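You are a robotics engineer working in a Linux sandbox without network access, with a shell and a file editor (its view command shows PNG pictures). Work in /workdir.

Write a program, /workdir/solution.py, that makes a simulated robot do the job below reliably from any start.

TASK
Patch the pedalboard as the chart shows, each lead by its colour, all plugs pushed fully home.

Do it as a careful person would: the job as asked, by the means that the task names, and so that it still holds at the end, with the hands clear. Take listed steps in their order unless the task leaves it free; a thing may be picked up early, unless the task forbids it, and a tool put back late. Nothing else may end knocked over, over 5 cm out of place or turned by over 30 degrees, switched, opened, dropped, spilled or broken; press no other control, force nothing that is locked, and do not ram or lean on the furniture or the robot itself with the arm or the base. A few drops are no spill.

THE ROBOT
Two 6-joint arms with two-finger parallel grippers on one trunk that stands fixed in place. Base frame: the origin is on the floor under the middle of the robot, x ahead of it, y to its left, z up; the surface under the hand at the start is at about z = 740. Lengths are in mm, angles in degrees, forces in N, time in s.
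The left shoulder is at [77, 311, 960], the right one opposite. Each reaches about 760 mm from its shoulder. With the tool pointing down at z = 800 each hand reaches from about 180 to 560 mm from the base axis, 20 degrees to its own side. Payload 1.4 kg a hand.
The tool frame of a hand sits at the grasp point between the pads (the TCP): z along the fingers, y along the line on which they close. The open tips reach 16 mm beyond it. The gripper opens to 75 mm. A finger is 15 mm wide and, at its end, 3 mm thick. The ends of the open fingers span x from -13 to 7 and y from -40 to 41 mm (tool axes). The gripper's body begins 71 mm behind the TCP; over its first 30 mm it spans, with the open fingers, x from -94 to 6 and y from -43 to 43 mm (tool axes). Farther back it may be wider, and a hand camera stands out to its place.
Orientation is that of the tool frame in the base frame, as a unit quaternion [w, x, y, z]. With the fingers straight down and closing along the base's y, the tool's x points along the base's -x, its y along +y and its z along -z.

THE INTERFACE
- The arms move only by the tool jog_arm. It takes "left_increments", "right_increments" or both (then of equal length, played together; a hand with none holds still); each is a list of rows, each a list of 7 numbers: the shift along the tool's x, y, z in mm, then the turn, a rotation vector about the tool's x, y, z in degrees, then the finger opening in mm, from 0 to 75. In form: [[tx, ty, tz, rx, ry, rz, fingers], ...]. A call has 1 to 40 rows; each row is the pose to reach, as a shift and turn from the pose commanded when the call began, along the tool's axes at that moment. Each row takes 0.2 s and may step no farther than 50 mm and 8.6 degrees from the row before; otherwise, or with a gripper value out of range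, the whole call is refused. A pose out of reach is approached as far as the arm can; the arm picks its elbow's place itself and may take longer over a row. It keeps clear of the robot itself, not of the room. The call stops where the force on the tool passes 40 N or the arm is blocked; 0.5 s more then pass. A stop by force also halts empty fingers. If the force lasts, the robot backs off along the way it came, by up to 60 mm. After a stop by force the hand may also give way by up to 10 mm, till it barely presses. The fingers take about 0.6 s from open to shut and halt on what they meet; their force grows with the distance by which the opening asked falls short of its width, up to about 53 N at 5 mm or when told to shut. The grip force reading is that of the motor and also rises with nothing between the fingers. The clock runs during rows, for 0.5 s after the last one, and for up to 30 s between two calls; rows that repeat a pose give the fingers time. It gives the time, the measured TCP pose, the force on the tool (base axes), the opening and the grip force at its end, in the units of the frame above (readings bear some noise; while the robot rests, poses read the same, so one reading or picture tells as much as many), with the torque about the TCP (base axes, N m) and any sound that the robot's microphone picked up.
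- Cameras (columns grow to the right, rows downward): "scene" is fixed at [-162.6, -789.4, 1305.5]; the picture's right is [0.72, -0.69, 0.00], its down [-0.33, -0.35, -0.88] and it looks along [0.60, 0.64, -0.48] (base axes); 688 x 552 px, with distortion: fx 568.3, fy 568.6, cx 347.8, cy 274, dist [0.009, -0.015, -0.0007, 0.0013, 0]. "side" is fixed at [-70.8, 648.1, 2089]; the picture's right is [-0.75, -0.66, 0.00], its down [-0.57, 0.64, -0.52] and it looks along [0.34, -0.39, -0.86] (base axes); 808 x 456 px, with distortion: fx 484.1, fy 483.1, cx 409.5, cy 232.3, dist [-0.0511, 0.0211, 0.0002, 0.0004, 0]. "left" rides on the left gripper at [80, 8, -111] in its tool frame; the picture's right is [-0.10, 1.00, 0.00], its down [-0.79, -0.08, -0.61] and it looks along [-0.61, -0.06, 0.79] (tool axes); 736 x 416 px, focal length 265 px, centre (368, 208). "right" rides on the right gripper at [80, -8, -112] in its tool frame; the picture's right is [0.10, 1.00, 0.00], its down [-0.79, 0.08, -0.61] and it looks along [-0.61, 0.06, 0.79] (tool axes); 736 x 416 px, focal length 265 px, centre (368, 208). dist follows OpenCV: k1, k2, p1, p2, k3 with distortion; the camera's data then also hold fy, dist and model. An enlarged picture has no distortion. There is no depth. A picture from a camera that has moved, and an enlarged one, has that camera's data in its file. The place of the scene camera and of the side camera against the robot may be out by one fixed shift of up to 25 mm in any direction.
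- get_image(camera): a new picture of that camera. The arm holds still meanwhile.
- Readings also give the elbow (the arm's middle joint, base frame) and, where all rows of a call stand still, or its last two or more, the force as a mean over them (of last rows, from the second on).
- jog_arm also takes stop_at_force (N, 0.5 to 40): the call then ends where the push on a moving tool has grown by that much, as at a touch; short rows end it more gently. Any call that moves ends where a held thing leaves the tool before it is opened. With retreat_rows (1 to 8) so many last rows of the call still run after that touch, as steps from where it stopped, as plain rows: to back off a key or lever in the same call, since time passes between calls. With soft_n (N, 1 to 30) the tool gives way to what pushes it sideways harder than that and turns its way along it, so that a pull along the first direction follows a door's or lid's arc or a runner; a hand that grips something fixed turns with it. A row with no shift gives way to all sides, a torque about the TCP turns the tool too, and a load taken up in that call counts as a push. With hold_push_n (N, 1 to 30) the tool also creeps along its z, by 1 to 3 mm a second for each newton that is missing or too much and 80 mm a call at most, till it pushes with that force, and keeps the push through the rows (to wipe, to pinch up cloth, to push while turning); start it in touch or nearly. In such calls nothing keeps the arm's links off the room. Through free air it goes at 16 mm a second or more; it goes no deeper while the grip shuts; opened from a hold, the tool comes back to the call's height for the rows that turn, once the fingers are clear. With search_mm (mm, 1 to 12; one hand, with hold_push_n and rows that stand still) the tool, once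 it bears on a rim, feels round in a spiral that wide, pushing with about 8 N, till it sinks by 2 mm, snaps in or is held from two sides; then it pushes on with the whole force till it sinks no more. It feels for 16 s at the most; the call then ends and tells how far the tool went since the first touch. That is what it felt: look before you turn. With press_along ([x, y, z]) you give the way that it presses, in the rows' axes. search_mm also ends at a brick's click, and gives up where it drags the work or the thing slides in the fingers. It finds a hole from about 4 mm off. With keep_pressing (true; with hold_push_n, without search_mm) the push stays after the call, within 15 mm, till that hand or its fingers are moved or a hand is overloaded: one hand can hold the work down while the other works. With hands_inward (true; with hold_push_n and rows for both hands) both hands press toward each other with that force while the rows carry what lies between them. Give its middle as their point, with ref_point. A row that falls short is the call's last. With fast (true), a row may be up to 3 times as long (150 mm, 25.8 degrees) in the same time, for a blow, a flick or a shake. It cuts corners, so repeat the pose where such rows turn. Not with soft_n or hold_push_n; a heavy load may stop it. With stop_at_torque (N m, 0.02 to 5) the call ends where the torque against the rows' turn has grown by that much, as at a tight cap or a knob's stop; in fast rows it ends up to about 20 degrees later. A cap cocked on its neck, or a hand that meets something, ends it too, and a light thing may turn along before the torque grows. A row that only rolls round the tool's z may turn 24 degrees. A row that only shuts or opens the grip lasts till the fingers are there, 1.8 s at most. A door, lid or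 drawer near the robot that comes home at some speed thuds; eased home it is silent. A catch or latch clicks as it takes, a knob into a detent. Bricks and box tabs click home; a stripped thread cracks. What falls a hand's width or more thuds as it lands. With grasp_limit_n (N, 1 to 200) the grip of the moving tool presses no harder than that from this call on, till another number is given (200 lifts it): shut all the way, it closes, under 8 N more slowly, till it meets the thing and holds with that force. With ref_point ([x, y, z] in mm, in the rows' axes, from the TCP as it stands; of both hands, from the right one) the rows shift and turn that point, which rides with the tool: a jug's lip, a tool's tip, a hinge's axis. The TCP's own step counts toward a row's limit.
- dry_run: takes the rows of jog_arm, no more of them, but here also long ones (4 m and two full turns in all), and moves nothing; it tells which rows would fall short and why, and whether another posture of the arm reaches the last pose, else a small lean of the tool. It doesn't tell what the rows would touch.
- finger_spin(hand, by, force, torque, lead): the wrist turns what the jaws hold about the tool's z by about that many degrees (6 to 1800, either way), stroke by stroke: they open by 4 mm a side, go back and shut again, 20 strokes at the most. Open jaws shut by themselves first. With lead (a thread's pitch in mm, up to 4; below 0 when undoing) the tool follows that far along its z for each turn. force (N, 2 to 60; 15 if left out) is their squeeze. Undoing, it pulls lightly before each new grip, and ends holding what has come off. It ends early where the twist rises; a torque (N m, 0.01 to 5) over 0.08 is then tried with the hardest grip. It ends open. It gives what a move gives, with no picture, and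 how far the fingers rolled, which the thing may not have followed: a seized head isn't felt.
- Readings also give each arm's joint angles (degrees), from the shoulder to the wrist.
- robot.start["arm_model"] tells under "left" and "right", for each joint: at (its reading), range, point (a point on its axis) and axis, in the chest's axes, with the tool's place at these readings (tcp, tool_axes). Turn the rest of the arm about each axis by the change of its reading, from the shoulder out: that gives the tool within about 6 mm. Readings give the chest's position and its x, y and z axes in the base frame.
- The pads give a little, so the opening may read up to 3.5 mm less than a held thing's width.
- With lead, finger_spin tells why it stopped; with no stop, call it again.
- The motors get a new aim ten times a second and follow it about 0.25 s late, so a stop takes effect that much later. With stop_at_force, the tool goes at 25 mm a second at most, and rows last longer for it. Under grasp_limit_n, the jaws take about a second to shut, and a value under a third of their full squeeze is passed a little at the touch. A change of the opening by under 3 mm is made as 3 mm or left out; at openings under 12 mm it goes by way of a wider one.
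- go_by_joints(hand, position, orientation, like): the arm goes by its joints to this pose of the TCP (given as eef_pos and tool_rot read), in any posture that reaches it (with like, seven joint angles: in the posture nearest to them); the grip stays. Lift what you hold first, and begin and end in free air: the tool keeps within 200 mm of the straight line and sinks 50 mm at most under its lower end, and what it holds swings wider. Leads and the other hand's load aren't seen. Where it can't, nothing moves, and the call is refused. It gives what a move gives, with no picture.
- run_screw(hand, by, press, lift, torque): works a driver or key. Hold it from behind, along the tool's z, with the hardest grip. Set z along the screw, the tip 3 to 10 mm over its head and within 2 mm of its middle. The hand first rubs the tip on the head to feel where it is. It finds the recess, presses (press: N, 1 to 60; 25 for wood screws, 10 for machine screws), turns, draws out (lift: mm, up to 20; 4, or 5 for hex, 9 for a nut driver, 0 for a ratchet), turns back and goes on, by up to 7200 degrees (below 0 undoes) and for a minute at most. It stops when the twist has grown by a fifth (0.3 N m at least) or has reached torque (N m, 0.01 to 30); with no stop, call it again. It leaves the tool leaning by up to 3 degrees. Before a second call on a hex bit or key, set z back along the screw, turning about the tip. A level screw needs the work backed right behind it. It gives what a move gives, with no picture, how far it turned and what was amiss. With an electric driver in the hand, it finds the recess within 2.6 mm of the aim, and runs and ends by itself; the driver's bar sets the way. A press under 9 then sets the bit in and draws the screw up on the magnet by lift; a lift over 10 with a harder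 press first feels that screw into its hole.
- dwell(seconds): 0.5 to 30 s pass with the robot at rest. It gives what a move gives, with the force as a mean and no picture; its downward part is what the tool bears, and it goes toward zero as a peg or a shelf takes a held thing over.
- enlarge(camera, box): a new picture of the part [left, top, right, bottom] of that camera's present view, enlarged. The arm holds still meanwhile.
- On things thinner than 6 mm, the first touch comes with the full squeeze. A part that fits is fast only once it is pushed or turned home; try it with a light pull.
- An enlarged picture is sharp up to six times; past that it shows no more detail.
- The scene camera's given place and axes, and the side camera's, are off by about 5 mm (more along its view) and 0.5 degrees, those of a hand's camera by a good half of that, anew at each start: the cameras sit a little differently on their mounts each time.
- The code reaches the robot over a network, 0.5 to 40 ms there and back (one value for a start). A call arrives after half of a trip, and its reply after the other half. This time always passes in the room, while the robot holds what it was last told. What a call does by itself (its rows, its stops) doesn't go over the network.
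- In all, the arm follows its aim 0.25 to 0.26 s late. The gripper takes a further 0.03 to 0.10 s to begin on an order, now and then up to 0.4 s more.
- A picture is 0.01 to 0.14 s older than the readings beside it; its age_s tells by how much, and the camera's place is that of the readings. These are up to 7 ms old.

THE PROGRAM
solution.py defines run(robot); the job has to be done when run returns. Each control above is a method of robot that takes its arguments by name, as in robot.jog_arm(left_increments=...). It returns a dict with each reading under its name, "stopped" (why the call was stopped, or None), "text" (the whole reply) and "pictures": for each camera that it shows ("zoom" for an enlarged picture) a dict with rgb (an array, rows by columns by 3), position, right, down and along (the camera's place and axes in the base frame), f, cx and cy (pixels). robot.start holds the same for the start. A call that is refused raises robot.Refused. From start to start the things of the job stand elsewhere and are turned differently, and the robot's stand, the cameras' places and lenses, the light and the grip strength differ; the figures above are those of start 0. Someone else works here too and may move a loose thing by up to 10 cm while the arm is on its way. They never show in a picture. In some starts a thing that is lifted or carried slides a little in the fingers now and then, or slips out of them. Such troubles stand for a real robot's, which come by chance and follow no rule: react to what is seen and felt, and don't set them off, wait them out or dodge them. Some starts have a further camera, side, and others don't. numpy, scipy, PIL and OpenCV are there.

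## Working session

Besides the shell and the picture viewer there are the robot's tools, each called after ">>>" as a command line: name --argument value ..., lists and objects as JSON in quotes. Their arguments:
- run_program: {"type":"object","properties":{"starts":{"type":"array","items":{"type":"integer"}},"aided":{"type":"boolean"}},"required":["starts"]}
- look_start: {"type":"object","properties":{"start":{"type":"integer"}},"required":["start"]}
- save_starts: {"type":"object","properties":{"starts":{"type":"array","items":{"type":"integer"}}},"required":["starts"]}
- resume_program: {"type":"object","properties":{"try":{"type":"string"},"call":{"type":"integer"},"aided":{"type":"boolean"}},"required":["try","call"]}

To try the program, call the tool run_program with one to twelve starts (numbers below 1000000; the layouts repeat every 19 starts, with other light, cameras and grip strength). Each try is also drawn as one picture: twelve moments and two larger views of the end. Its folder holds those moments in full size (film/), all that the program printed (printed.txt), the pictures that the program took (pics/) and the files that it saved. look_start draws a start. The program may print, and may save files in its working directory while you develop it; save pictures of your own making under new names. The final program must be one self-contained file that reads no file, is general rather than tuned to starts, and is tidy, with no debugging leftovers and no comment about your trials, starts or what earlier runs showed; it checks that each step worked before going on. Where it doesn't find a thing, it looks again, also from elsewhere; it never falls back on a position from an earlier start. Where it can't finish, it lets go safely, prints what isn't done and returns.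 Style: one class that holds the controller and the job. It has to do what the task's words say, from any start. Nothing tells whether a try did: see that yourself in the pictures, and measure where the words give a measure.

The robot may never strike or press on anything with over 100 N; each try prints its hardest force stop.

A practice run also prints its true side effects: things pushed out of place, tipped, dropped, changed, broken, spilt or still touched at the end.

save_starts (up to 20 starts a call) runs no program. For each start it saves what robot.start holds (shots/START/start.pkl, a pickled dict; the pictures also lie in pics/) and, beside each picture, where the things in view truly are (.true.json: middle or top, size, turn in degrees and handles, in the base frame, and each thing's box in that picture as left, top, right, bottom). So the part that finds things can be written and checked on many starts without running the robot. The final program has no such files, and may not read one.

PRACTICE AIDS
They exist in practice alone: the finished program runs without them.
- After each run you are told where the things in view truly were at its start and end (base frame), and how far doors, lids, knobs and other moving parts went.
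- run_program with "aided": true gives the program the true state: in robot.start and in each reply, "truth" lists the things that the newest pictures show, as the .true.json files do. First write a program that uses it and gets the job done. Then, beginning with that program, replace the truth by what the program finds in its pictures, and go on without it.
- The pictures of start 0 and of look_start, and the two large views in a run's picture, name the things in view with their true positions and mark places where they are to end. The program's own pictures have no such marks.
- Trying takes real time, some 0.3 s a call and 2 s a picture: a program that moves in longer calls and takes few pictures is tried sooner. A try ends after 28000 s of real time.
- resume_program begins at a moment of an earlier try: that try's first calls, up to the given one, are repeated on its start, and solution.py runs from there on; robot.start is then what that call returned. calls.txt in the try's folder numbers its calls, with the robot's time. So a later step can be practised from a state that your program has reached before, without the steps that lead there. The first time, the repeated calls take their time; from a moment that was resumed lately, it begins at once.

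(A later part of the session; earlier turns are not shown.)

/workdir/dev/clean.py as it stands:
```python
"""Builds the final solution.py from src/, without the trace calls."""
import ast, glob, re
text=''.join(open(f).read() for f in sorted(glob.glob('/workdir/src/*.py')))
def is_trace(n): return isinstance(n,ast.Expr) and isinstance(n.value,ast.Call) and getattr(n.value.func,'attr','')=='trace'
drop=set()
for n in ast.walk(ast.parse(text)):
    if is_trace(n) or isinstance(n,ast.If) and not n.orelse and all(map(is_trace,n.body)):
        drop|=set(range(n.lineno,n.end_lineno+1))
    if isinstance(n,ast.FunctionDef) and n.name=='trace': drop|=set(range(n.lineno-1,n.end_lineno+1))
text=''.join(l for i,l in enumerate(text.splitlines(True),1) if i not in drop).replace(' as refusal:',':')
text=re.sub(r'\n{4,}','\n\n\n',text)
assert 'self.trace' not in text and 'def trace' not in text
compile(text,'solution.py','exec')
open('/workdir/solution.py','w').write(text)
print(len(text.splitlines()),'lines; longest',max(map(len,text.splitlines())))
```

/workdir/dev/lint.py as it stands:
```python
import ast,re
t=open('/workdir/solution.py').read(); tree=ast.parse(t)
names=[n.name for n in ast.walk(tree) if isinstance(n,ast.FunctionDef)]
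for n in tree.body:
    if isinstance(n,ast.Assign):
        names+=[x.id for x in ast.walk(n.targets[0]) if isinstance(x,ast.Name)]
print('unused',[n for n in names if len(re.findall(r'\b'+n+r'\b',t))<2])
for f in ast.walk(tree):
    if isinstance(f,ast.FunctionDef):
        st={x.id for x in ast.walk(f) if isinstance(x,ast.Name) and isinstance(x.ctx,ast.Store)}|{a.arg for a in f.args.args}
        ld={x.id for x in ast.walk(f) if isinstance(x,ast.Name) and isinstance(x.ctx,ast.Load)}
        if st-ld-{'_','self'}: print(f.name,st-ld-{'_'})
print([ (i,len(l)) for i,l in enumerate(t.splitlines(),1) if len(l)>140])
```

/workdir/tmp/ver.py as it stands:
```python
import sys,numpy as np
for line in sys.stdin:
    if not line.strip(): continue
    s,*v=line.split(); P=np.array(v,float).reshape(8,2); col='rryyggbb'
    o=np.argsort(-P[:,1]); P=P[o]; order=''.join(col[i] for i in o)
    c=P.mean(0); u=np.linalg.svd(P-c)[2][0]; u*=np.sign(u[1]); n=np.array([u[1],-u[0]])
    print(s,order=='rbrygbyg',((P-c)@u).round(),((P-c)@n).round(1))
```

>>> run_program --starts '[258,263,277,282,296,301,315,320,334,339,353,358]' --aided true

```text
start 258: the program ran to its end; ended at 1670 s after 1964 calls; force stops 0; side effects: none; picture: runs/074_start258/film.png
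truly, at the start (base frame, mm): red pedal lead middle [385.0, 565.0, 743.0]; red patch plug middle [281.0, 527.0, 747.0], turned -59.0 degrees; red patch plug middle [303.0, 491.0, 747.0], turned -59.0 degrees; yellow pedal lead middle [601.0, -432.0, 743.0]; yellow patch plug middle [490.0, -429.0, 747.0], turned -80.0 degrees; yellow patch plug middle [497.0, -471.0, 747.0], turned -81.0 degrees; green pedal lead middle [374.0, -577.0, 743.0]; green patch plug middle [292.0, -501.0, 747.0], turned -122.0 degrees; green patch plug middle [270.0, -537.0, 747.0], turned -122.0 degrees; blue pedal lead middle [607.0, 448.0, 743.0]; blue patch plug middle [496.0, 444.0, 747.0], turned -77.0 degrees; blue patch plug middle [506.0, 403.0, 747.0], turned -78.0 degrees; pedalboard middle [430.0, -3.0, 789.0], turned -99.0 degrees; patching work board middle [415.0, -1.0, 751.0], turned -99.0 degrees
truly, at the end (base frame, mm): red pedal lead middle [296.0, 139.0, 768.0]; red patch plug middle [392.0, 75.0, 787.0], turned 81.0 degrees; red patch plug middle [408.0, 173.0, 787.0], turned 81.0 degrees; yellow pedal lead middle [285.0, -36.0, 769.0]; yellow patch plug middle [386.0, 35.0, 787.0], turned 81.0 degrees; yellow patch plug middle [361.0, -123.0, 787.0], turned 81.0 degrees; green pedal lead middle [264.0, -74.0, 770.0]; green patch plug middle [355.0, -162.0, 787.0], turned 81.0 degrees; green patch plug middle [377.0, -24.0, 787.0], turned 82.0 degrees; blue pedal lead middle [296.0, 51.0, 763.0]; blue patch plug middle [370.0, -63.0, 787.0], turned 80.0 degrees; blue patch plug middle [402.0, 134.0, 787.0], turned 82.0 degrees
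All four leads are patched and their plugs are home.

start 263: the program ran to its end; ended at 1917 s after 2260 calls; force stops 0; side effects: none; picture: runs/074_start263/film.png
truly, at the start (base frame, mm): red pedal lead middle [526.0, 573.0, 743.0]; red patch plug middle [415.0, 563.0, 747.0], turned -74.0 degrees; red patch plug middle [427.0, 522.0, 747.0], turned -74.0 degrees; yellow pedal lead middle [406.0, -552.0, 749.0]; yellow patch plug middle [323.0, -479.0, 747.0], turned -121.0 degrees; yellow patch plug middle [302.0, -515.0, 747.0], turned -121.0 degrees; green pedal lead middle [539.0, -515.0, 743.0]; green patch plug middle [431.0, -537.0, 747.0], turned -68.0 degrees; green patch plug middle [446.0, -576.0, 747.0], turned -68.0 degrees; blue pedal lead middle [519.0, 494.0, 743.0]; blue patch plug middle [411.0, 469.0, 747.0], turned -66.0 degrees; blue patch plug middle [428.0, 430.0, 747.0], turned -66.0 degrees; pedalboard middle [422.0, -27.0, 789.0], turned -83.0 degrees; patching work board middle [408.0, -29.0, 751.0], turned -83.0 degrees
truly, at the end (base frame, mm): red pedal lead middle [260.0, 74.0, 765.0]; red patch plug middle [369.0, 37.0, 787.0], turned 96.0 degrees; red patch plug middle [358.0, 136.0, 787.0], turned 96.0 degrees; yellow pedal lead middle [282.0, -93.0, 766.0]; yellow patch plug middle [391.0, -162.0, 787.0], turned 96.0 degrees; yellow patch plug middle [373.0, -3.0, 787.0], turned 97.0 degrees; green pedal lead middle [285.0, -141.0, 767.0]; green patch plug middle [395.0, -202.0, 787.0], turned 96.0 degrees; green patch plug middle [380.0, -63.0, 787.0], turned 97.0 degrees; blue pedal lead middle [281.0, -14.0, 765.0]; blue patch plug middle [384.0, -102.0, 787.0], turned 95.0 degrees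; blue patch plug middle [362.0, 96.0, 787.0], turned 97.0 degrees
truly, parts that move: teal box right front ear turns from 90 (shut) to 0 (open) degrees: -0 at the start, -0 to -0 on the way, -0 at the end; teal box right side turns from 90 (shut) to 0 (open) degrees: 0 at the start, 0 to 0 on the way, 0 at the end; teal box right back ear turns from 90 (shut) to 0 (open) degrees: 0 at the start, 0 to 0 on the way, 0 at the end
All four leads are patched and their plugs are home.

start 277: the program ran to its end; ended at 1936 s after 2393 calls; force stops 0; side effects: none; picture: runs/074_start277/film.png
truly, at the start (base frame, mm): red pedal lead middle [385.0, 565.0, 743.0]; red patch plug middle [281.0, 527.0, 747.0], turned -59.0 degrees; red patch plug middle [303.0, 491.0, 747.0], turned -59.0 degrees; yellow pedal lead middle [601.0, -432.0, 743.0]; yellow patch plug middle [490.0, -429.0, 747.0], turned -80.0 degrees; yellow patch plug middle [497.0, -471.0, 747.0], turned -81.0 degrees; green pedal lead middle [374.0, -577.0, 743.0]; green patch plug middle [292.0, -501.0, 747.0], turned -122.0 degrees; green patch plug middle [270.0, -537.0, 747.0], turned -122.0 degrees; blue pedal lead middle [607.0, 448.0, 743.0]; blue patch plug middle [496.0, 444.0, 747.0], turned -77.0 degrees; blue patch plug middle [506.0, 403.0, 747.0], turned -78.0 degrees
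truly, at the end (base frame, mm): red pedal lead middle [295.0, 138.0, 766.0]; red patch plug middle [391.0, 74.0, 787.0], turned 81.0 degrees; red patch plug middle [407.0, 173.0, 787.0], turned 82.0 degrees; yellow pedal lead middle [292.0, -36.0, 769.0]; yellow patch plug middle [361.0, -123.0, 787.0], turned -99.0 degrees; yellow patch plug middle [385.0, 35.0, 787.0], turned -98.0 degrees; green pedal lead middle [280.0, -78.0, 771.0]; green patch plug middle [376.0, -25.0, 787.0], turned 82.0 degrees; green patch plug middle [355.0, -163.0, 787.0], turned 81.0 degrees; blue pedal lead middle [296.0, 53.0, 763.0]; blue patch plug middle [370.0, -64.0, 787.0], turned 81.0 degrees; blue patch plug middle [400.0, 133.0, 787.0], turned 82.0 degrees
All four leads are patched and their plugs are home.

start 282: the program ran to its end; ended at 1836 s after 2119 calls; force stops 0; side effects: none; picture: runs/074_start282/film.png
truly, at the start (base frame, mm): red pedal lead middle [526.0, 573.0, 743.0]; red patch plug middle [415.0, 563.0, 747.0], turned -74.0 degrees; red patch plug middle [427.0, 522.0, 747.0], turned -74.0 degrees; yellow pedal lead middle [406.0, -552.0, 749.0]; yellow patch plug middle [323.0, -479.0, 747.0], turned -121.0 degrees; yellow patch plug middle [302.0, -515.0, 747.0], turned -121.0 degrees; green pedal lead middle [539.0, -515.0, 743.0]; green patch plug middle [431.0, -537.0, 747.0], turned -68.0 degrees; green patch plug middle [446.0, -576.0, 747.0], turned -68.0 degrees; blue pedal lead middle [519.0, 494.0, 743.0]; blue patch plug middle [411.0, 469.0, 747.0], turned -66.0 degrees; blue patch plug middle [428.0, 430.0, 747.0], turned -66.0 degrees
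truly, at the end (base frame, mm): red pedal lead middle [262.0, 74.0, 765.0]; red patch plug middle [371.0, 37.0, 787.0], turned 96.0 degrees; red patch plug middle [361.0, 136.0, 787.0], turned 96.0 degrees; yellow pedal lead middle [284.0, -92.0, 765.0]; yellow patch plug middle [392.0, -162.0, 787.0], turned 96.0 degrees; yellow patch plug middle [375.0, -3.0, 787.0], turned 97.0 degrees; green pedal lead middle [287.0, -141.0, 767.0]; green patch plug middle [397.0, -202.0, 787.0], turned 96.0 degrees; green patch plug middle [382.0, -63.0, 787.0], turned 97.0 degrees; blue pedal lead middle [284.0, -14.0, 765.0]; blue patch plug middle [386.0, -102.0, 787.0], turned 95.0 degrees; blue patch plug middle [365.0, 96.0, 787.0], turned 97.0 degrees
truly, parts that move: teal box right front ear turns from 90 (shut) to 0 (open) degrees: -0 at the start, -0 to -0 on the way, -0 at the end; teal box inner wall turns from 90 (shut) to 0 (open) degrees: 0 at the start, 0 to 0 on the way, 0 at the end; teal box wall top turns from 90 (shut) to 0 (open) degrees: -0 at the start, -0 to -0 on the way, -0 at the end; teal box front wall turns from 90 (shut) to 0 (open) degrees: -0 at the start, -0 to -0 on the way, -0 at the end; teal box right side turns from 90 (shut) to 0 (open) degrees: 0 at the start, 0 to 0 on the way, 0 at the end; teal box right back ear turns from 90 (shut) to 0 (open) degrees: 0 at the start, 0 to 0 on the way, 0 at the end
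All four leads are patched and their plugs are home.

start 296: the program ran to its end; ended at 1616 s after 1984 calls; force stops 0; side effects: none; picture: runs/074_start296/film.png
truly, at the start (base frame, mm): red pedal lead middle [385.0, 565.0, 743.0]; red patch plug middle [281.0, 527.0, 747.0], turned -59.0 degrees; red patch plug middle [303.0, 491.0, 747.0], turned -59.0 degrees; yellow pedal lead middle [601.0, -432.0, 743.0]; yellow patch plug middle [490.0, -429.0, 747.0], turned -80.0 degrees; yellow patch plug middle [497.0, -471.0, 747.0], turned -81.0 degrees; green pedal lead middle [374.0, -577.0, 743.0]; green patch plug middle [292.0, -501.0, 747.0], turned -122.0 degrees; green patch plug middle [270.0, -537.0, 747.0], turned -122.0 degrees; blue pedal lead middle [607.0, 448.0, 743.0]; blue patch plug middle [496.0, 444.0, 747.0], turned -77.0 degrees; blue patch plug middle [506.0, 403.0, 747.0], turned -78.0 degrees; pedalboard middle [430.0, -3.0, 789.0], turned -99.0 degrees; patching work board middle [415.0, -1.0, 751.0], turned -99.0 degrees
truly, at the end (base frame, mm): red pedal lead middle [295.0, 139.0, 765.0]; red patch plug middle [390.0, 74.0, 787.0], turned 81.0 degrees; red patch plug middle [406.0, 173.0, 787.0], turned 81.0 degrees; yellow pedal lead middle [274.0, -26.0, 763.0]; yellow patch plug middle [359.0, -123.0, 787.0], turned 80.0 degrees; yellow patch plug middle [384.0, 35.0, 787.0], turned 81.0 degrees; green pedal lead middle [276.0, -76.0, 775.0]; green patch plug middle [375.0, -25.0, 787.0], turned 82.0 degrees; green patch plug middle [352.0, -162.0, 787.0], turned 80.0 degrees; blue pedal lead middle [293.0, 49.0, 765.0]; blue patch plug middle [368.0, -64.0, 787.0], turned 80.0 degrees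; blue patch plug middle [400.0, 133.0, 787.0], turned 81.0 degrees
All four leads are patched and their plugs are home.

start 301: the program ran to its end; ended at 1723 s after 2082 calls; force stops 0; side effects: none; picture: runs/074_start301/film.png
truly, at the start (base frame, mm): red pedal lead middle [526.0, 573.0, 743.0]; red patch plug middle [415.0, 563.0, 747.0], turned -74.0 degrees; red patch plug middle [427.0, 522.0, 747.0], turned -74.0 degrees; yellow pedal lead middle [406.0, -552.0, 749.0]; yellow patch plug middle [323.0, -479.0, 747.0], turned -121.0 degrees; yellow patch plug middle [302.0, -515.0, 747.0], turned -121.0 degrees; green pedal lead middle [539.0, -515.0, 743.0]; green patch plug middle [431.0, -537.0, 747.0], turned -68.0 degrees; green patch plug middle [446.0, -576.0, 747.0], turned -68.0 degrees; blue pedal lead middle [519.0, 494.0, 743.0]; blue patch plug middle [411.0, 469.0, 747.0], turned -66.0 degrees; blue patch plug middle [428.0, 430.0, 747.0], turned -66.0 degrees
truly, at the end (base frame, mm): red pedal lead middle [253.0, 71.0, 770.0]; red patch plug middle [364.0, 36.0, 787.0], turned 97.0 degrees; red patch plug middle [352.0, 135.0, 787.0], turned 97.0 degrees; yellow pedal lead middle [279.0, -94.0, 764.0]; yellow patch plug middle [388.0, -163.0, 787.0], turned 97.0 degrees; yellow patch plug middle [369.0, -4.0, 787.0], turned 98.0 degrees; green pedal lead middle [282.0, -143.0, 766.0]; green patch plug middle [392.0, -202.0, 787.0], turned 97.0 degrees; green patch plug middle [376.0, -64.0, 787.0], turned 97.0 degrees; blue pedal lead middle [295.0, -12.0, 771.0]; blue patch plug middle [357.0, 95.0, 787.0], turned 97.0 degrees; blue patch plug middle [380.0, -103.0, 787.0], turned 96.0 degrees
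All four leads are patched and their plugs are home.

start 315: the program ran to its end; ended at 1647 s after 2010 calls; force stops 0; side effects: none; picture: runs/074_start315/film.png
truly, at the start (base frame, mm): red pedal lead middle [385.0, 565.0, 743.0]; red patch plug middle [281.0, 527.0, 747.0], turned -59.0 degrees; red patch plug middle [303.0, 491.0, 747.0], turned -59.0 degrees; yellow pedal lead middle [601.0, -432.0, 743.0]; yellow patch plug middle [490.0, -429.0, 747.0], turned -80.0 degrees; yellow patch plug middle [497.0, -471.0, 747.0], turned -81.0 degrees; green pedal lead middle [374.0, -577.0, 743.0]; green patch plug middle [292.0, -501.0, 747.0], turned -122.0 degrees; green patch plug middle [270.0, -537.0, 747.0], turned -122.0 degrees; blue pedal lead middle [607.0, 448.0, 743.0]; blue patch plug middle [496.0, 444.0, 747.0], turned -77.0 degrees; blue patch plug middle [506.0, 403.0, 747.0], turned -78.0 degrees
truly, at the end (base frame, mm): red pedal lead middle [295.0, 138.0, 768.0]; red patch plug middle [392.0, 74.0, 787.0], turned 81.0 degrees; red patch plug middle [407.0, 173.0, 787.0], turned 82.0 degrees; yellow pedal lead middle [275.0, -28.0, 765.0]; yellow patch plug middle [361.0, -123.0, 787.0], turned 81.0 degrees; yellow patch plug middle [386.0, 34.0, 787.0], turned 82.0 degrees; green pedal lead middle [265.0, -76.0, 766.0]; green patch plug middle [355.0, -163.0, 787.0], turned 81.0 degrees; green patch plug middle [377.0, -25.0, 787.0], turned 82.0 degrees; blue pedal lead middle [298.0, 55.0, 763.0]; blue patch plug middle [370.0, -64.0, 787.0], turned 81.0 degrees; blue patch plug middle [401.0, 133.0, 787.0], turned 82.0 degrees
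truly, parts that move: teal box right side turns from 90 (shut) to 0 (open) degrees: 0 at the start, 0 to 0 on the way, 0 at the end; teal box right back ear turns from 90 (shut) to 0 (open) degrees: 0 at the start, 0 to 0 on the way, 0 at the end; teal box right front ear turns from 90 (shut) to 0 (open) degrees: -0 at the start, -0 to -0 on the way, -0 at the end; teal box right lid wing turns from 90 (shut) to 0 (open) degrees: 0 at the start, 0 to 0 on the way, 0 at the end
All four leads are patched and their plugs are home.

start 320: the program ran to its end; ended at 1812 s after 2150 calls; force stops 0; side effects: none; picture: runs/074_start320/film.png
truly, at the start (base frame, mm): red pedal lead middle [526.0, 573.0, 743.0]; red patch plug middle [415.0, 563.0, 747.0], turned -74.0 degrees; red patch plug middle [427.0, 522.0, 747.0], turned -74.0 degrees; yellow pedal lead middle [406.0, -552.0, 749.0]; yellow patch plug middle [323.0, -479.0, 747.0], turned -121.0 degrees; yellow patch plug middle [302.0, -515.0, 747.0], turned -121.0 degrees; green pedal lead middle [539.0, -515.0, 743.0]; green patch plug middle [431.0, -537.0, 747.0], turned -68.0 degrees; green patch plug middle [446.0, -576.0, 747.0], turned -68.0 degrees; blue pedal lead middle [519.0, 494.0, 743.0]; blue patch plug middle [411.0, 469.0, 747.0], turned -66.0 degrees; blue patch plug middle [428.0, 430.0, 747.0], turned -66.0 degrees; pedalboard middle [422.0, -27.0, 789.0], turned -83.0 degrees; patching work board middle [408.0, -29.0, 751.0], turned -83.0 degrees
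truly, at the end (base frame, mm): red pedal lead middle [255.0, 72.0, 771.0]; red patch plug middle [366.0, 36.0, 787.0], turned 96.0 degrees; red patch plug middle [354.0, 135.0, 787.0], turned 97.0 degrees; yellow pedal lead middle [280.0, -93.0, 764.0]; yellow patch plug middle [388.0, -162.0, 787.0], turned 96.0 degrees; yellow patch plug middle [370.0, -4.0, 787.0], turned 97.0 degrees; green pedal lead middle [283.0, -142.0, 766.0]; green patch plug middle [393.0, -202.0, 787.0], turned 96.0 degrees; green patch plug middle [377.0, -63.0, 787.0], turned 97.0 degrees; blue pedal lead middle [297.0, -11.0, 771.0]; blue patch plug middle [359.0, 96.0, 787.0], turned 97.0 degrees; blue patch plug middle [381.0, -103.0, 787.0], turned 96.0 degrees
truly, parts that move: teal box left front ear turns from 90 (shut) to 0 (open) degrees: -0 at the start, -0 to -0 on the way, -0 at the end; teal box inner wall turns from 90 (shut) to 0 (open) degrees: 0 at the start, 0 to 0 on the way, 0 at the end; teal box front wall turns from 90 (shut) to 0 (open) degrees: -0 at the start, -0 to -0 on the way, -0 at the end; teal box right side turns from 90 (shut) to 0 (open) degrees: 0 at the start, 0 to 0 on the way, 0 at the end; teal box left side turns from 90 (shut) to 0 (open) degrees: 0 at the start, 0 to 0 on the way, 0 at the end; teal box right back ear turns from 90 (shut) to 0 (open) degrees: 0 at the start, 0 to 0 on the way, 0 at the end
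All four leads are patched and their plugs are home.

start 334: the program ran to its end; ended at 1836 s after 2289 calls; force stops 0; side effects: none; picture: runs/074_start334/film.png
truly, at the start (base frame, mm): red pedal lead middle [385.0, 565.0, 743.0]; red patch plug middle [281.0, 527.0, 747.0], turned -59.0 degrees; red patch plug middle [303.0, 491.0, 747.0], turned -59.0 degrees; yellow pedal lead middle [601.0, -432.0, 743.0]; yellow patch plug middle [490.0, -429.0, 747.0], turned -80.0 degrees; yellow patch plug middle [497.0, -471.0, 747.0], turned -81.0 degrees; green pedal lead middle [374.0, -577.0, 743.0]; green patch plug middle [292.0, -501.0, 747.0], turned -122.0 degrees; green patch plug middle [270.0, -537.0, 747.0], turned -122.0 degrees; blue pedal lead middle [607.0, 448.0, 743.0]; blue patch plug middle [496.0, 444.0, 747.0], turned -77.0 degrees; blue patch plug middle [506.0, 403.0, 747.0], turned -78.0 degrees; pedalboard middle [430.0, -3.0, 789.0], turned -99.0 degrees; patching work board middle [415.0, -1.0, 751.0], turned -99.0 degrees
truly, at the end (base frame, mm): red pedal lead middle [295.0, 138.0, 765.0]; red patch plug middle [391.0, 75.0, 787.0], turned 81.0 degrees; red patch plug middle [406.0, 173.0, 787.0], turned 82.0 degrees; yellow pedal lead middle [290.0, -31.0, 769.0]; yellow patch plug middle [384.0, 35.0, 787.0], turned 82.0 degrees; yellow patch plug middle [360.0, -123.0, 787.0], turned 80.0 degrees; green pedal lead middle [278.0, -77.0, 771.0]; green patch plug middle [375.0, -24.0, 787.0], turned 82.0 degrees; green patch plug middle [353.0, -162.0, 787.0], turned 81.0 degrees; blue pedal lead middle [295.0, 54.0, 763.0]; blue patch plug middle [369.0, -63.0, 787.0], turned 81.0 degrees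; blue patch plug middle [400.0, 134.0, 787.0], turned 81.0 degrees
All four leads are patched and their plugs are home.

start 339: the program ran to its end; ended at 1840 s after 2175 calls; force stops 0; side effects: none; picture: runs/074_start339/film.png
truly, at the start (base frame, mm): red pedal lead middle [526.0, 573.0, 743.0]; red patch plug middle [415.0, 563.0, 747.0], turned -74.0 degrees; red patch plug middle [427.0, 522.0, 747.0], turned -74.0 degrees; yellow pedal lead middle [406.0, -552.0, 749.0]; yellow patch plug middle [323.0, -479.0, 747.0], turned -121.0 degrees; yellow patch plug middle [302.0, -515.0, 747.0], turned -121.0 degrees; green pedal lead middle [539.0, -515.0, 743.0]; green patch plug middle [431.0, -537.0, 747.0], turned -68.0 degrees; green patch plug middle [446.0, -576.0, 747.0], turned -68.0 degrees; blue pedal lead middle [519.0, 494.0, 743.0]; blue patch plug middle [411.0, 469.0, 747.0], turned -66.0 degrees; blue patch plug middle [428.0, 430.0, 747.0], turned -66.0 degrees
truly, at the end (base frame, mm): red pedal lead middle [254.0, 71.0, 770.0]; red patch plug middle [365.0, 36.0, 787.0], turned 97.0 degrees; red patch plug middle [353.0, 135.0, 787.0], turned 97.0 degrees; yellow pedal lead middle [280.0, -94.0, 764.0]; yellow patch plug middle [389.0, -162.0, 787.0], turned 96.0 degrees; yellow patch plug middle [370.0, -4.0, 787.0], turned 98.0 degrees; green pedal lead middle [284.0, -142.0, 766.0]; green patch plug middle [393.0, -202.0, 787.0], turned 96.0 degrees; green patch plug middle [377.0, -63.0, 787.0], turned 97.0 degrees; blue pedal lead middle [297.0, -12.0, 771.0]; blue patch plug middle [358.0, 95.0, 787.0], turned 97.0 degrees; blue patch plug middle [381.0, -103.0, 787.0], turned 96.0 degrees
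truly, parts that move: teal box right front ear turns from 90 (shut) to 0 (open) degrees: -0 at the start, -0 to -0 on the way, -0 at the end; teal box inner wall turns from 90 (shut) to 0 (open) degrees: 0 at the start, 0 to 0 on the way, 0 at the end; teal box front wall turns from 90 (shut) to 0 (open) degrees: -0 at the start, -0 to -0 on the way, -0 at the end; teal box right side turns from 90 (shut) to 0 (open) degrees: 0 at the start, 0 to 0 on the way, 0 at the end; teal box right back ear turns from 90 (shut) to 0 (open) degrees: 0 at the start, 0 to 0 on the way, 0 at the end
All four leads are patched and their plugs are home.

start 353: the program ran to its end; ended at 1812 s after 2168 calls; force stops 0; side effects: none; picture: runs/074_start353/film.png
truly, at the start (base frame, mm): red pedal lead middle [385.0, 565.0, 743.0]; red patch plug middle [281.0, 527.0, 747.0], turned -59.0 degrees; red patch plug middle [303.0, 491.0, 747.0], turned -59.0 degrees; yellow pedal lead middle [601.0, -432.0, 743.0]; yellow patch plug middle [490.0, -429.0, 747.0], turned -80.0 degrees; yellow patch plug middle [497.0, -471.0, 747.0], turned -81.0 degrees; green pedal lead middle [374.0, -577.0, 743.0]; green patch plug middle [292.0, -501.0, 747.0], turned -122.0 degrees; green patch plug middle [270.0, -537.0, 747.0], turned -122.0 degrees; blue pedal lead middle [607.0, 448.0, 743.0]; blue patch plug middle [496.0, 444.0, 747.0], turned -77.0 degrees; blue patch plug middle [506.0, 403.0, 747.0], turned -78.0 degrees
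truly, at the end (base frame, mm): red pedal lead middle [299.0, 137.0, 765.0]; red patch plug middle [396.0, 74.0, 787.0], turned 81.0 degrees; red patch plug middle [410.0, 173.0, 787.0], turned 82.0 degrees; yellow pedal lead middle [280.0, -30.0, 764.0]; yellow patch plug middle [367.0, -124.0, 787.0], turned 82.0 degrees; yellow patch plug middle [390.0, 34.0, 787.0], turned 83.0 degrees; green pedal lead middle [271.0, -78.0, 766.0]; green patch plug middle [362.0, -163.0, 787.0], turned 81.0 degrees; green patch plug middle [382.0, -25.0, 787.0], turned 82.0 degrees; blue pedal lead middle [299.0, 47.0, 765.0]; blue patch plug middle [376.0, -64.0, 787.0], turned 81.0 degrees; blue patch plug middle [404.0, 133.0, 787.0], turned 82.0 degrees
All four leads are patched and their plugs are home.

start 358: the program ran to its end; ended at 1962 s after 2299 calls; force stops 0; side effects: none; picture: runs/074_start358/film.png
truly, at the start (base frame, mm): red pedal lead middle [526.0, 573.0, 743.0]; red patch plug middle [415.0, 563.0, 747.0], turned -74.0 degrees; red patch plug middle [427.0, 522.0, 747.0], turned -74.0 degrees; yellow pedal lead middle [406.0, -552.0, 749.0]; yellow patch plug middle [323.0, -479.0, 747.0], turned -121.0 degrees; yellow patch plug middle [302.0, -515.0, 747.0], turned -121.0 degrees; green pedal lead middle [539.0, -515.0, 743.0]; green patch plug middle [431.0, -537.0, 747.0], turned -68.0 degrees; green patch plug middle [446.0, -576.0, 747.0], turned -68.0 degrees; blue pedal lead middle [519.0, 494.0, 743.0]; blue patch plug middle [411.0, 469.0, 747.0], turned -66.0 degrees; blue patch plug middle [428.0, 430.0, 747.0], turned -66.0 degrees
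truly, at the end (base frame, mm): red pedal lead middle [266.0, 76.0, 769.0]; red patch plug middle [356.0, 135.0, 787.0], turned 98.0 degrees; red patch plug middle [368.0, 36.0, 787.0], turned 97.0 degrees; yellow pedal lead middle [283.0, -94.0, 765.0]; yellow patch plug middle [392.0, -162.0, 787.0], turned 96.0 degrees; yellow patch plug middle [373.0, -4.0, 787.0], turned 98.0 degrees; green pedal lead middle [287.0, -142.0, 767.0]; green patch plug middle [397.0, -202.0, 787.0], turned 96.0 degrees; green patch plug middle [380.0, -63.0, 787.0], turned 97.0 degrees; blue pedal lead middle [282.0, -15.0, 763.0]; blue patch plug middle [385.0, -103.0, 787.0], turned 96.0 degrees; blue patch plug middle [361.0, 96.0, 787.0], turned 97.0 degrees
truly, parts that move: teal box left front ear turns from 90 (shut) to 0 (open) degrees: -0 at the start, -0 to -0 on the way, -0 at the end; teal box right front ear turns from 90 (shut) to 0 (open) degrees: -0 at the start, -0 to -0 on the way, -0 at the end; teal box inner wall turns from 90 (shut) to 0 (open) degrees: 0 at the start, 0 to 0 on the way, 0 at the end; teal box wall top turns from 90 (shut) to 0 (open) degrees: -0 at the start, -0 to -0 on the way, -0 at the end; teal box front wall turns from 90 (shut) to 0 (open) degrees: -0 at the start, -0 to -0 on the way, -0 at the end; teal box right side turns from 90 (shut) to 0 (open) degrees: 0 at the start, 0 to 0 on the way, 0 at the end; teal box right back ear turns from 90 (shut) to 0 (open) degrees: 0 at the start, 0 to 0 on the way, 0 at the end
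All four leads are patched and their plugs are home.
```

```bash
cd /workdir && cp -r src keep/src_v5c && python3 tmp/ver.py <<'E'
258 392 75 408 173 386 35 361 -123 355 -162 377 -24 370 -63 402 134
263 369 37 358 136 391 -162 373 -3 395 -202 380 -63 384 -102 362 96
277 391 74 407 173 361 -123 385 35 376 -25 355 -163 370 -64 400 133
282 371 37 361 136 392 -162 375 -3 397 -202 382 -63 386 -102 365 96
296 390 74 406 173 359 -123 384 35 375 -25 352 -162 368 -64 400 133
301 364 36 352 135 388 -163 369 -4 392 -202 376 -64 357 95 380 -103
315 392 74 407 173 361 -123 386 34 355 -163 377 -25 370 -64 401 133
320 366 36 354 135 388 -162 370 -4 393 -202 377 -63 359 96 381 -103
334 391 75 406 173 384 35 360 -123 375 -24 353 -162 369 -63 400 134
339 365 36 353 135 389 -162 370 -4 393 -202 377 -63 358 95 381 -103
353 396 74 410 173 367 -124 390 34 362 -163 382 -25 376 -64 404 133
358 356 135 368 36 392 -162 373 -4 397 -202 380 -63 385 -103 361 96
E
python3 tmp/sum.py '074_*' | grep -A1 TRAIL | cut -c1-200
```

```text
258 True [ 169.  130.   70.   30.  -30.  -70. -130. -170.] [ 0.1  0.3 -0.4 -0.   0.3 -0.5  0.   0.2]
263 True [ 170.  130.   70.   30.  -30.  -70. -130. -170.] [ 0.1 -0.3  0.2 -0.2  0.2 -0.1  0.2 -0.2]
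277 True [ 170.  129.   70.   30.  -30.  -70. -129. -170.] [ 0.6 -0.3 -0.2 -0.2 -0.  -0.   0.   0.2]
282 True [ 170.  130.   70.   30.  -30.  -70. -130. -170.] [ 0.3  0.1 -0.2 -0.4  0.2  0.  -0.3  0.4]
296 True [ 170.  130.   70.   30.  -30.  -70. -130. -169.] [-0.2  0.2 -0.3 -0.   0.6 -0.2  0.3 -0.4]
301 True [ 170.  130.   70.   30.  -30.  -70. -130. -169.] [-0.2  0.   0.   0.3  0.2 -0.5  0.4 -0.2]
315 True [ 170.  130.   70.   30.  -30.  -70. -129. -170.] [-0.3 -0.1  0.1  0.3  0.5 -0.4 -0.2  0. ]
320 True [ 170.  130.   70.   30.  -30.  -70. -129. -170.] [-0.3  0.2  0.4 -0.2  0.1 -0.4 -0.2  0.3]
334 True [ 169.  130.   70.   30.  -30.  -69. -130. -170.] [-0.1  0.   0.3 -0.4 -0.1  0.   0.5 -0.4]
339 True [ 170.  129.   70.   30.  -30.  -70. -129. -170.] [-0.2  0.   0.   0.3  0.2 -0.5  0.5 -0.3]
353 True [ 170.  130.   70.   30.  -30.  -69. -130. -169.] [ 0.  -0.2  0.2 -0.1  0.4 -0.  -0.4  0.2]
358 True [ 170.  130.   70.   30.  -30.  -70. -130. -170.] [-0.1  0.2 -0.1  0.1 -0.1  0.1 -0.1  0.1]
   854:L-y n2 plan(r,18,j6) pick+w13 TRAIL aa eee Dr 25! 27 j6=-0 
   1048:L-y n1 plan(r,18,j3) pick+w13 aa eee Dr 23! 25 j3=-0 
```

```bash
cd /workdir && python3 dev/clean.py && python3 dev/lint.py && cp solution.py keep/v6.py && grep -n -i "trace\|debug\|truth\|open(\|pickle\|__import__\|print(" solution.py; grep -c "^class " solution.py; grep -n "^class \|^def run" solution.py; sed -n 1,22p solution.py
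```

```text
1919 lines; longest 140
unused ['__init__']
[]
330:    doubt = view.f * np.sqrt(np.trace(covariance[3:, 3:])) / distance + 100 * np.radians(
331:        np.sqrt(np.trace(covariance[:3, :3])))
1090:    def in_the_open(self, place, way):
1092:        ground = self.footprint(place - RADIUS * UP, way, range(-30, 51, 8), (0, 8, 16))
1096:    def footprint(place, way, along, aside):
1255:        lanes = self.footprint(plug.place, plug.way, range(-14, 9, 2), range(9, 22, 2))
1402:            ends = np.vstack([self.footprint(end, way, range(-20, 51, 10), (0, 12, 24)),
1403:                              self.footprint(touch, way, range(0, 131, 10), (0, 15, 30))])
1408:                    + 40 * self.crowding(self.footprint(touch, way, range(130, 320, 10), (0, 20, 40)), colour)
1457:            if self.in_the_open(touch - 60 * out, out) and touch[0] > 250:
1458:                cost = 100 * self.crowding(self.footprint(touch, out, range(-110, 11, 10), (0, 15, 30)), colour) + abs(yaw - 95) / 15
1482:            if np.hypot(x, y) < 235 and self.in_the_open(place, way):
1483:                cost = (80 * self.crowding(self.footprint(place, way, range(-30, 51, 8), (0, 8, 16)), colour) + max(0, x + 20) / 40
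1516:            cost = (60 * self.clutter(self.footprint(place, way, range(-10, 11, 2), range(9, 20, 2)), TINTS)
1517:                    + 60 * self.clutter(self.footprint(place, way, range(-10, 11, 2), range(0, 9, 2)), set(TINTS) - {colour})
1611:                    cost += (40 * self.crowding(self.footprint(left, way, range(-40, 41, 10), (0, 20)), plug.colour)
1612:                             + 3 * (not self.in_the_open(left, way)) - min(away, 330) / 40)
1915:        print("Not done: " + "; ".join(missing) + "." if missing else "All four leads are patched and their plugs are home.")
1
626:class Patcher:
1918:def run(robot):
"""Patches a pedalboard as its chart shows, with two soft arms that are guided by their hand cameras."""
from collections import Counter
from itertools import chain, islice, product
from types import SimpleNamespace as Record

import cv2
import numpy as np
from scipy.spatial.transform import Rotation

HANDS = ("left", "right")
SIDE = {"left": 1, "right": -1}
JOINTS = [0, 1, 3, 4, 5, 6]  # the entries of a joint reading that move
UP = np.array([0.0, 0.0, 1.0])
TABLE = 740.0


# ---------------------------------------------------------------- geometry

def unit(v):
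    return v / (np.linalg.norm(v, axis=-1, keepdims=True) + 1e-12)
```

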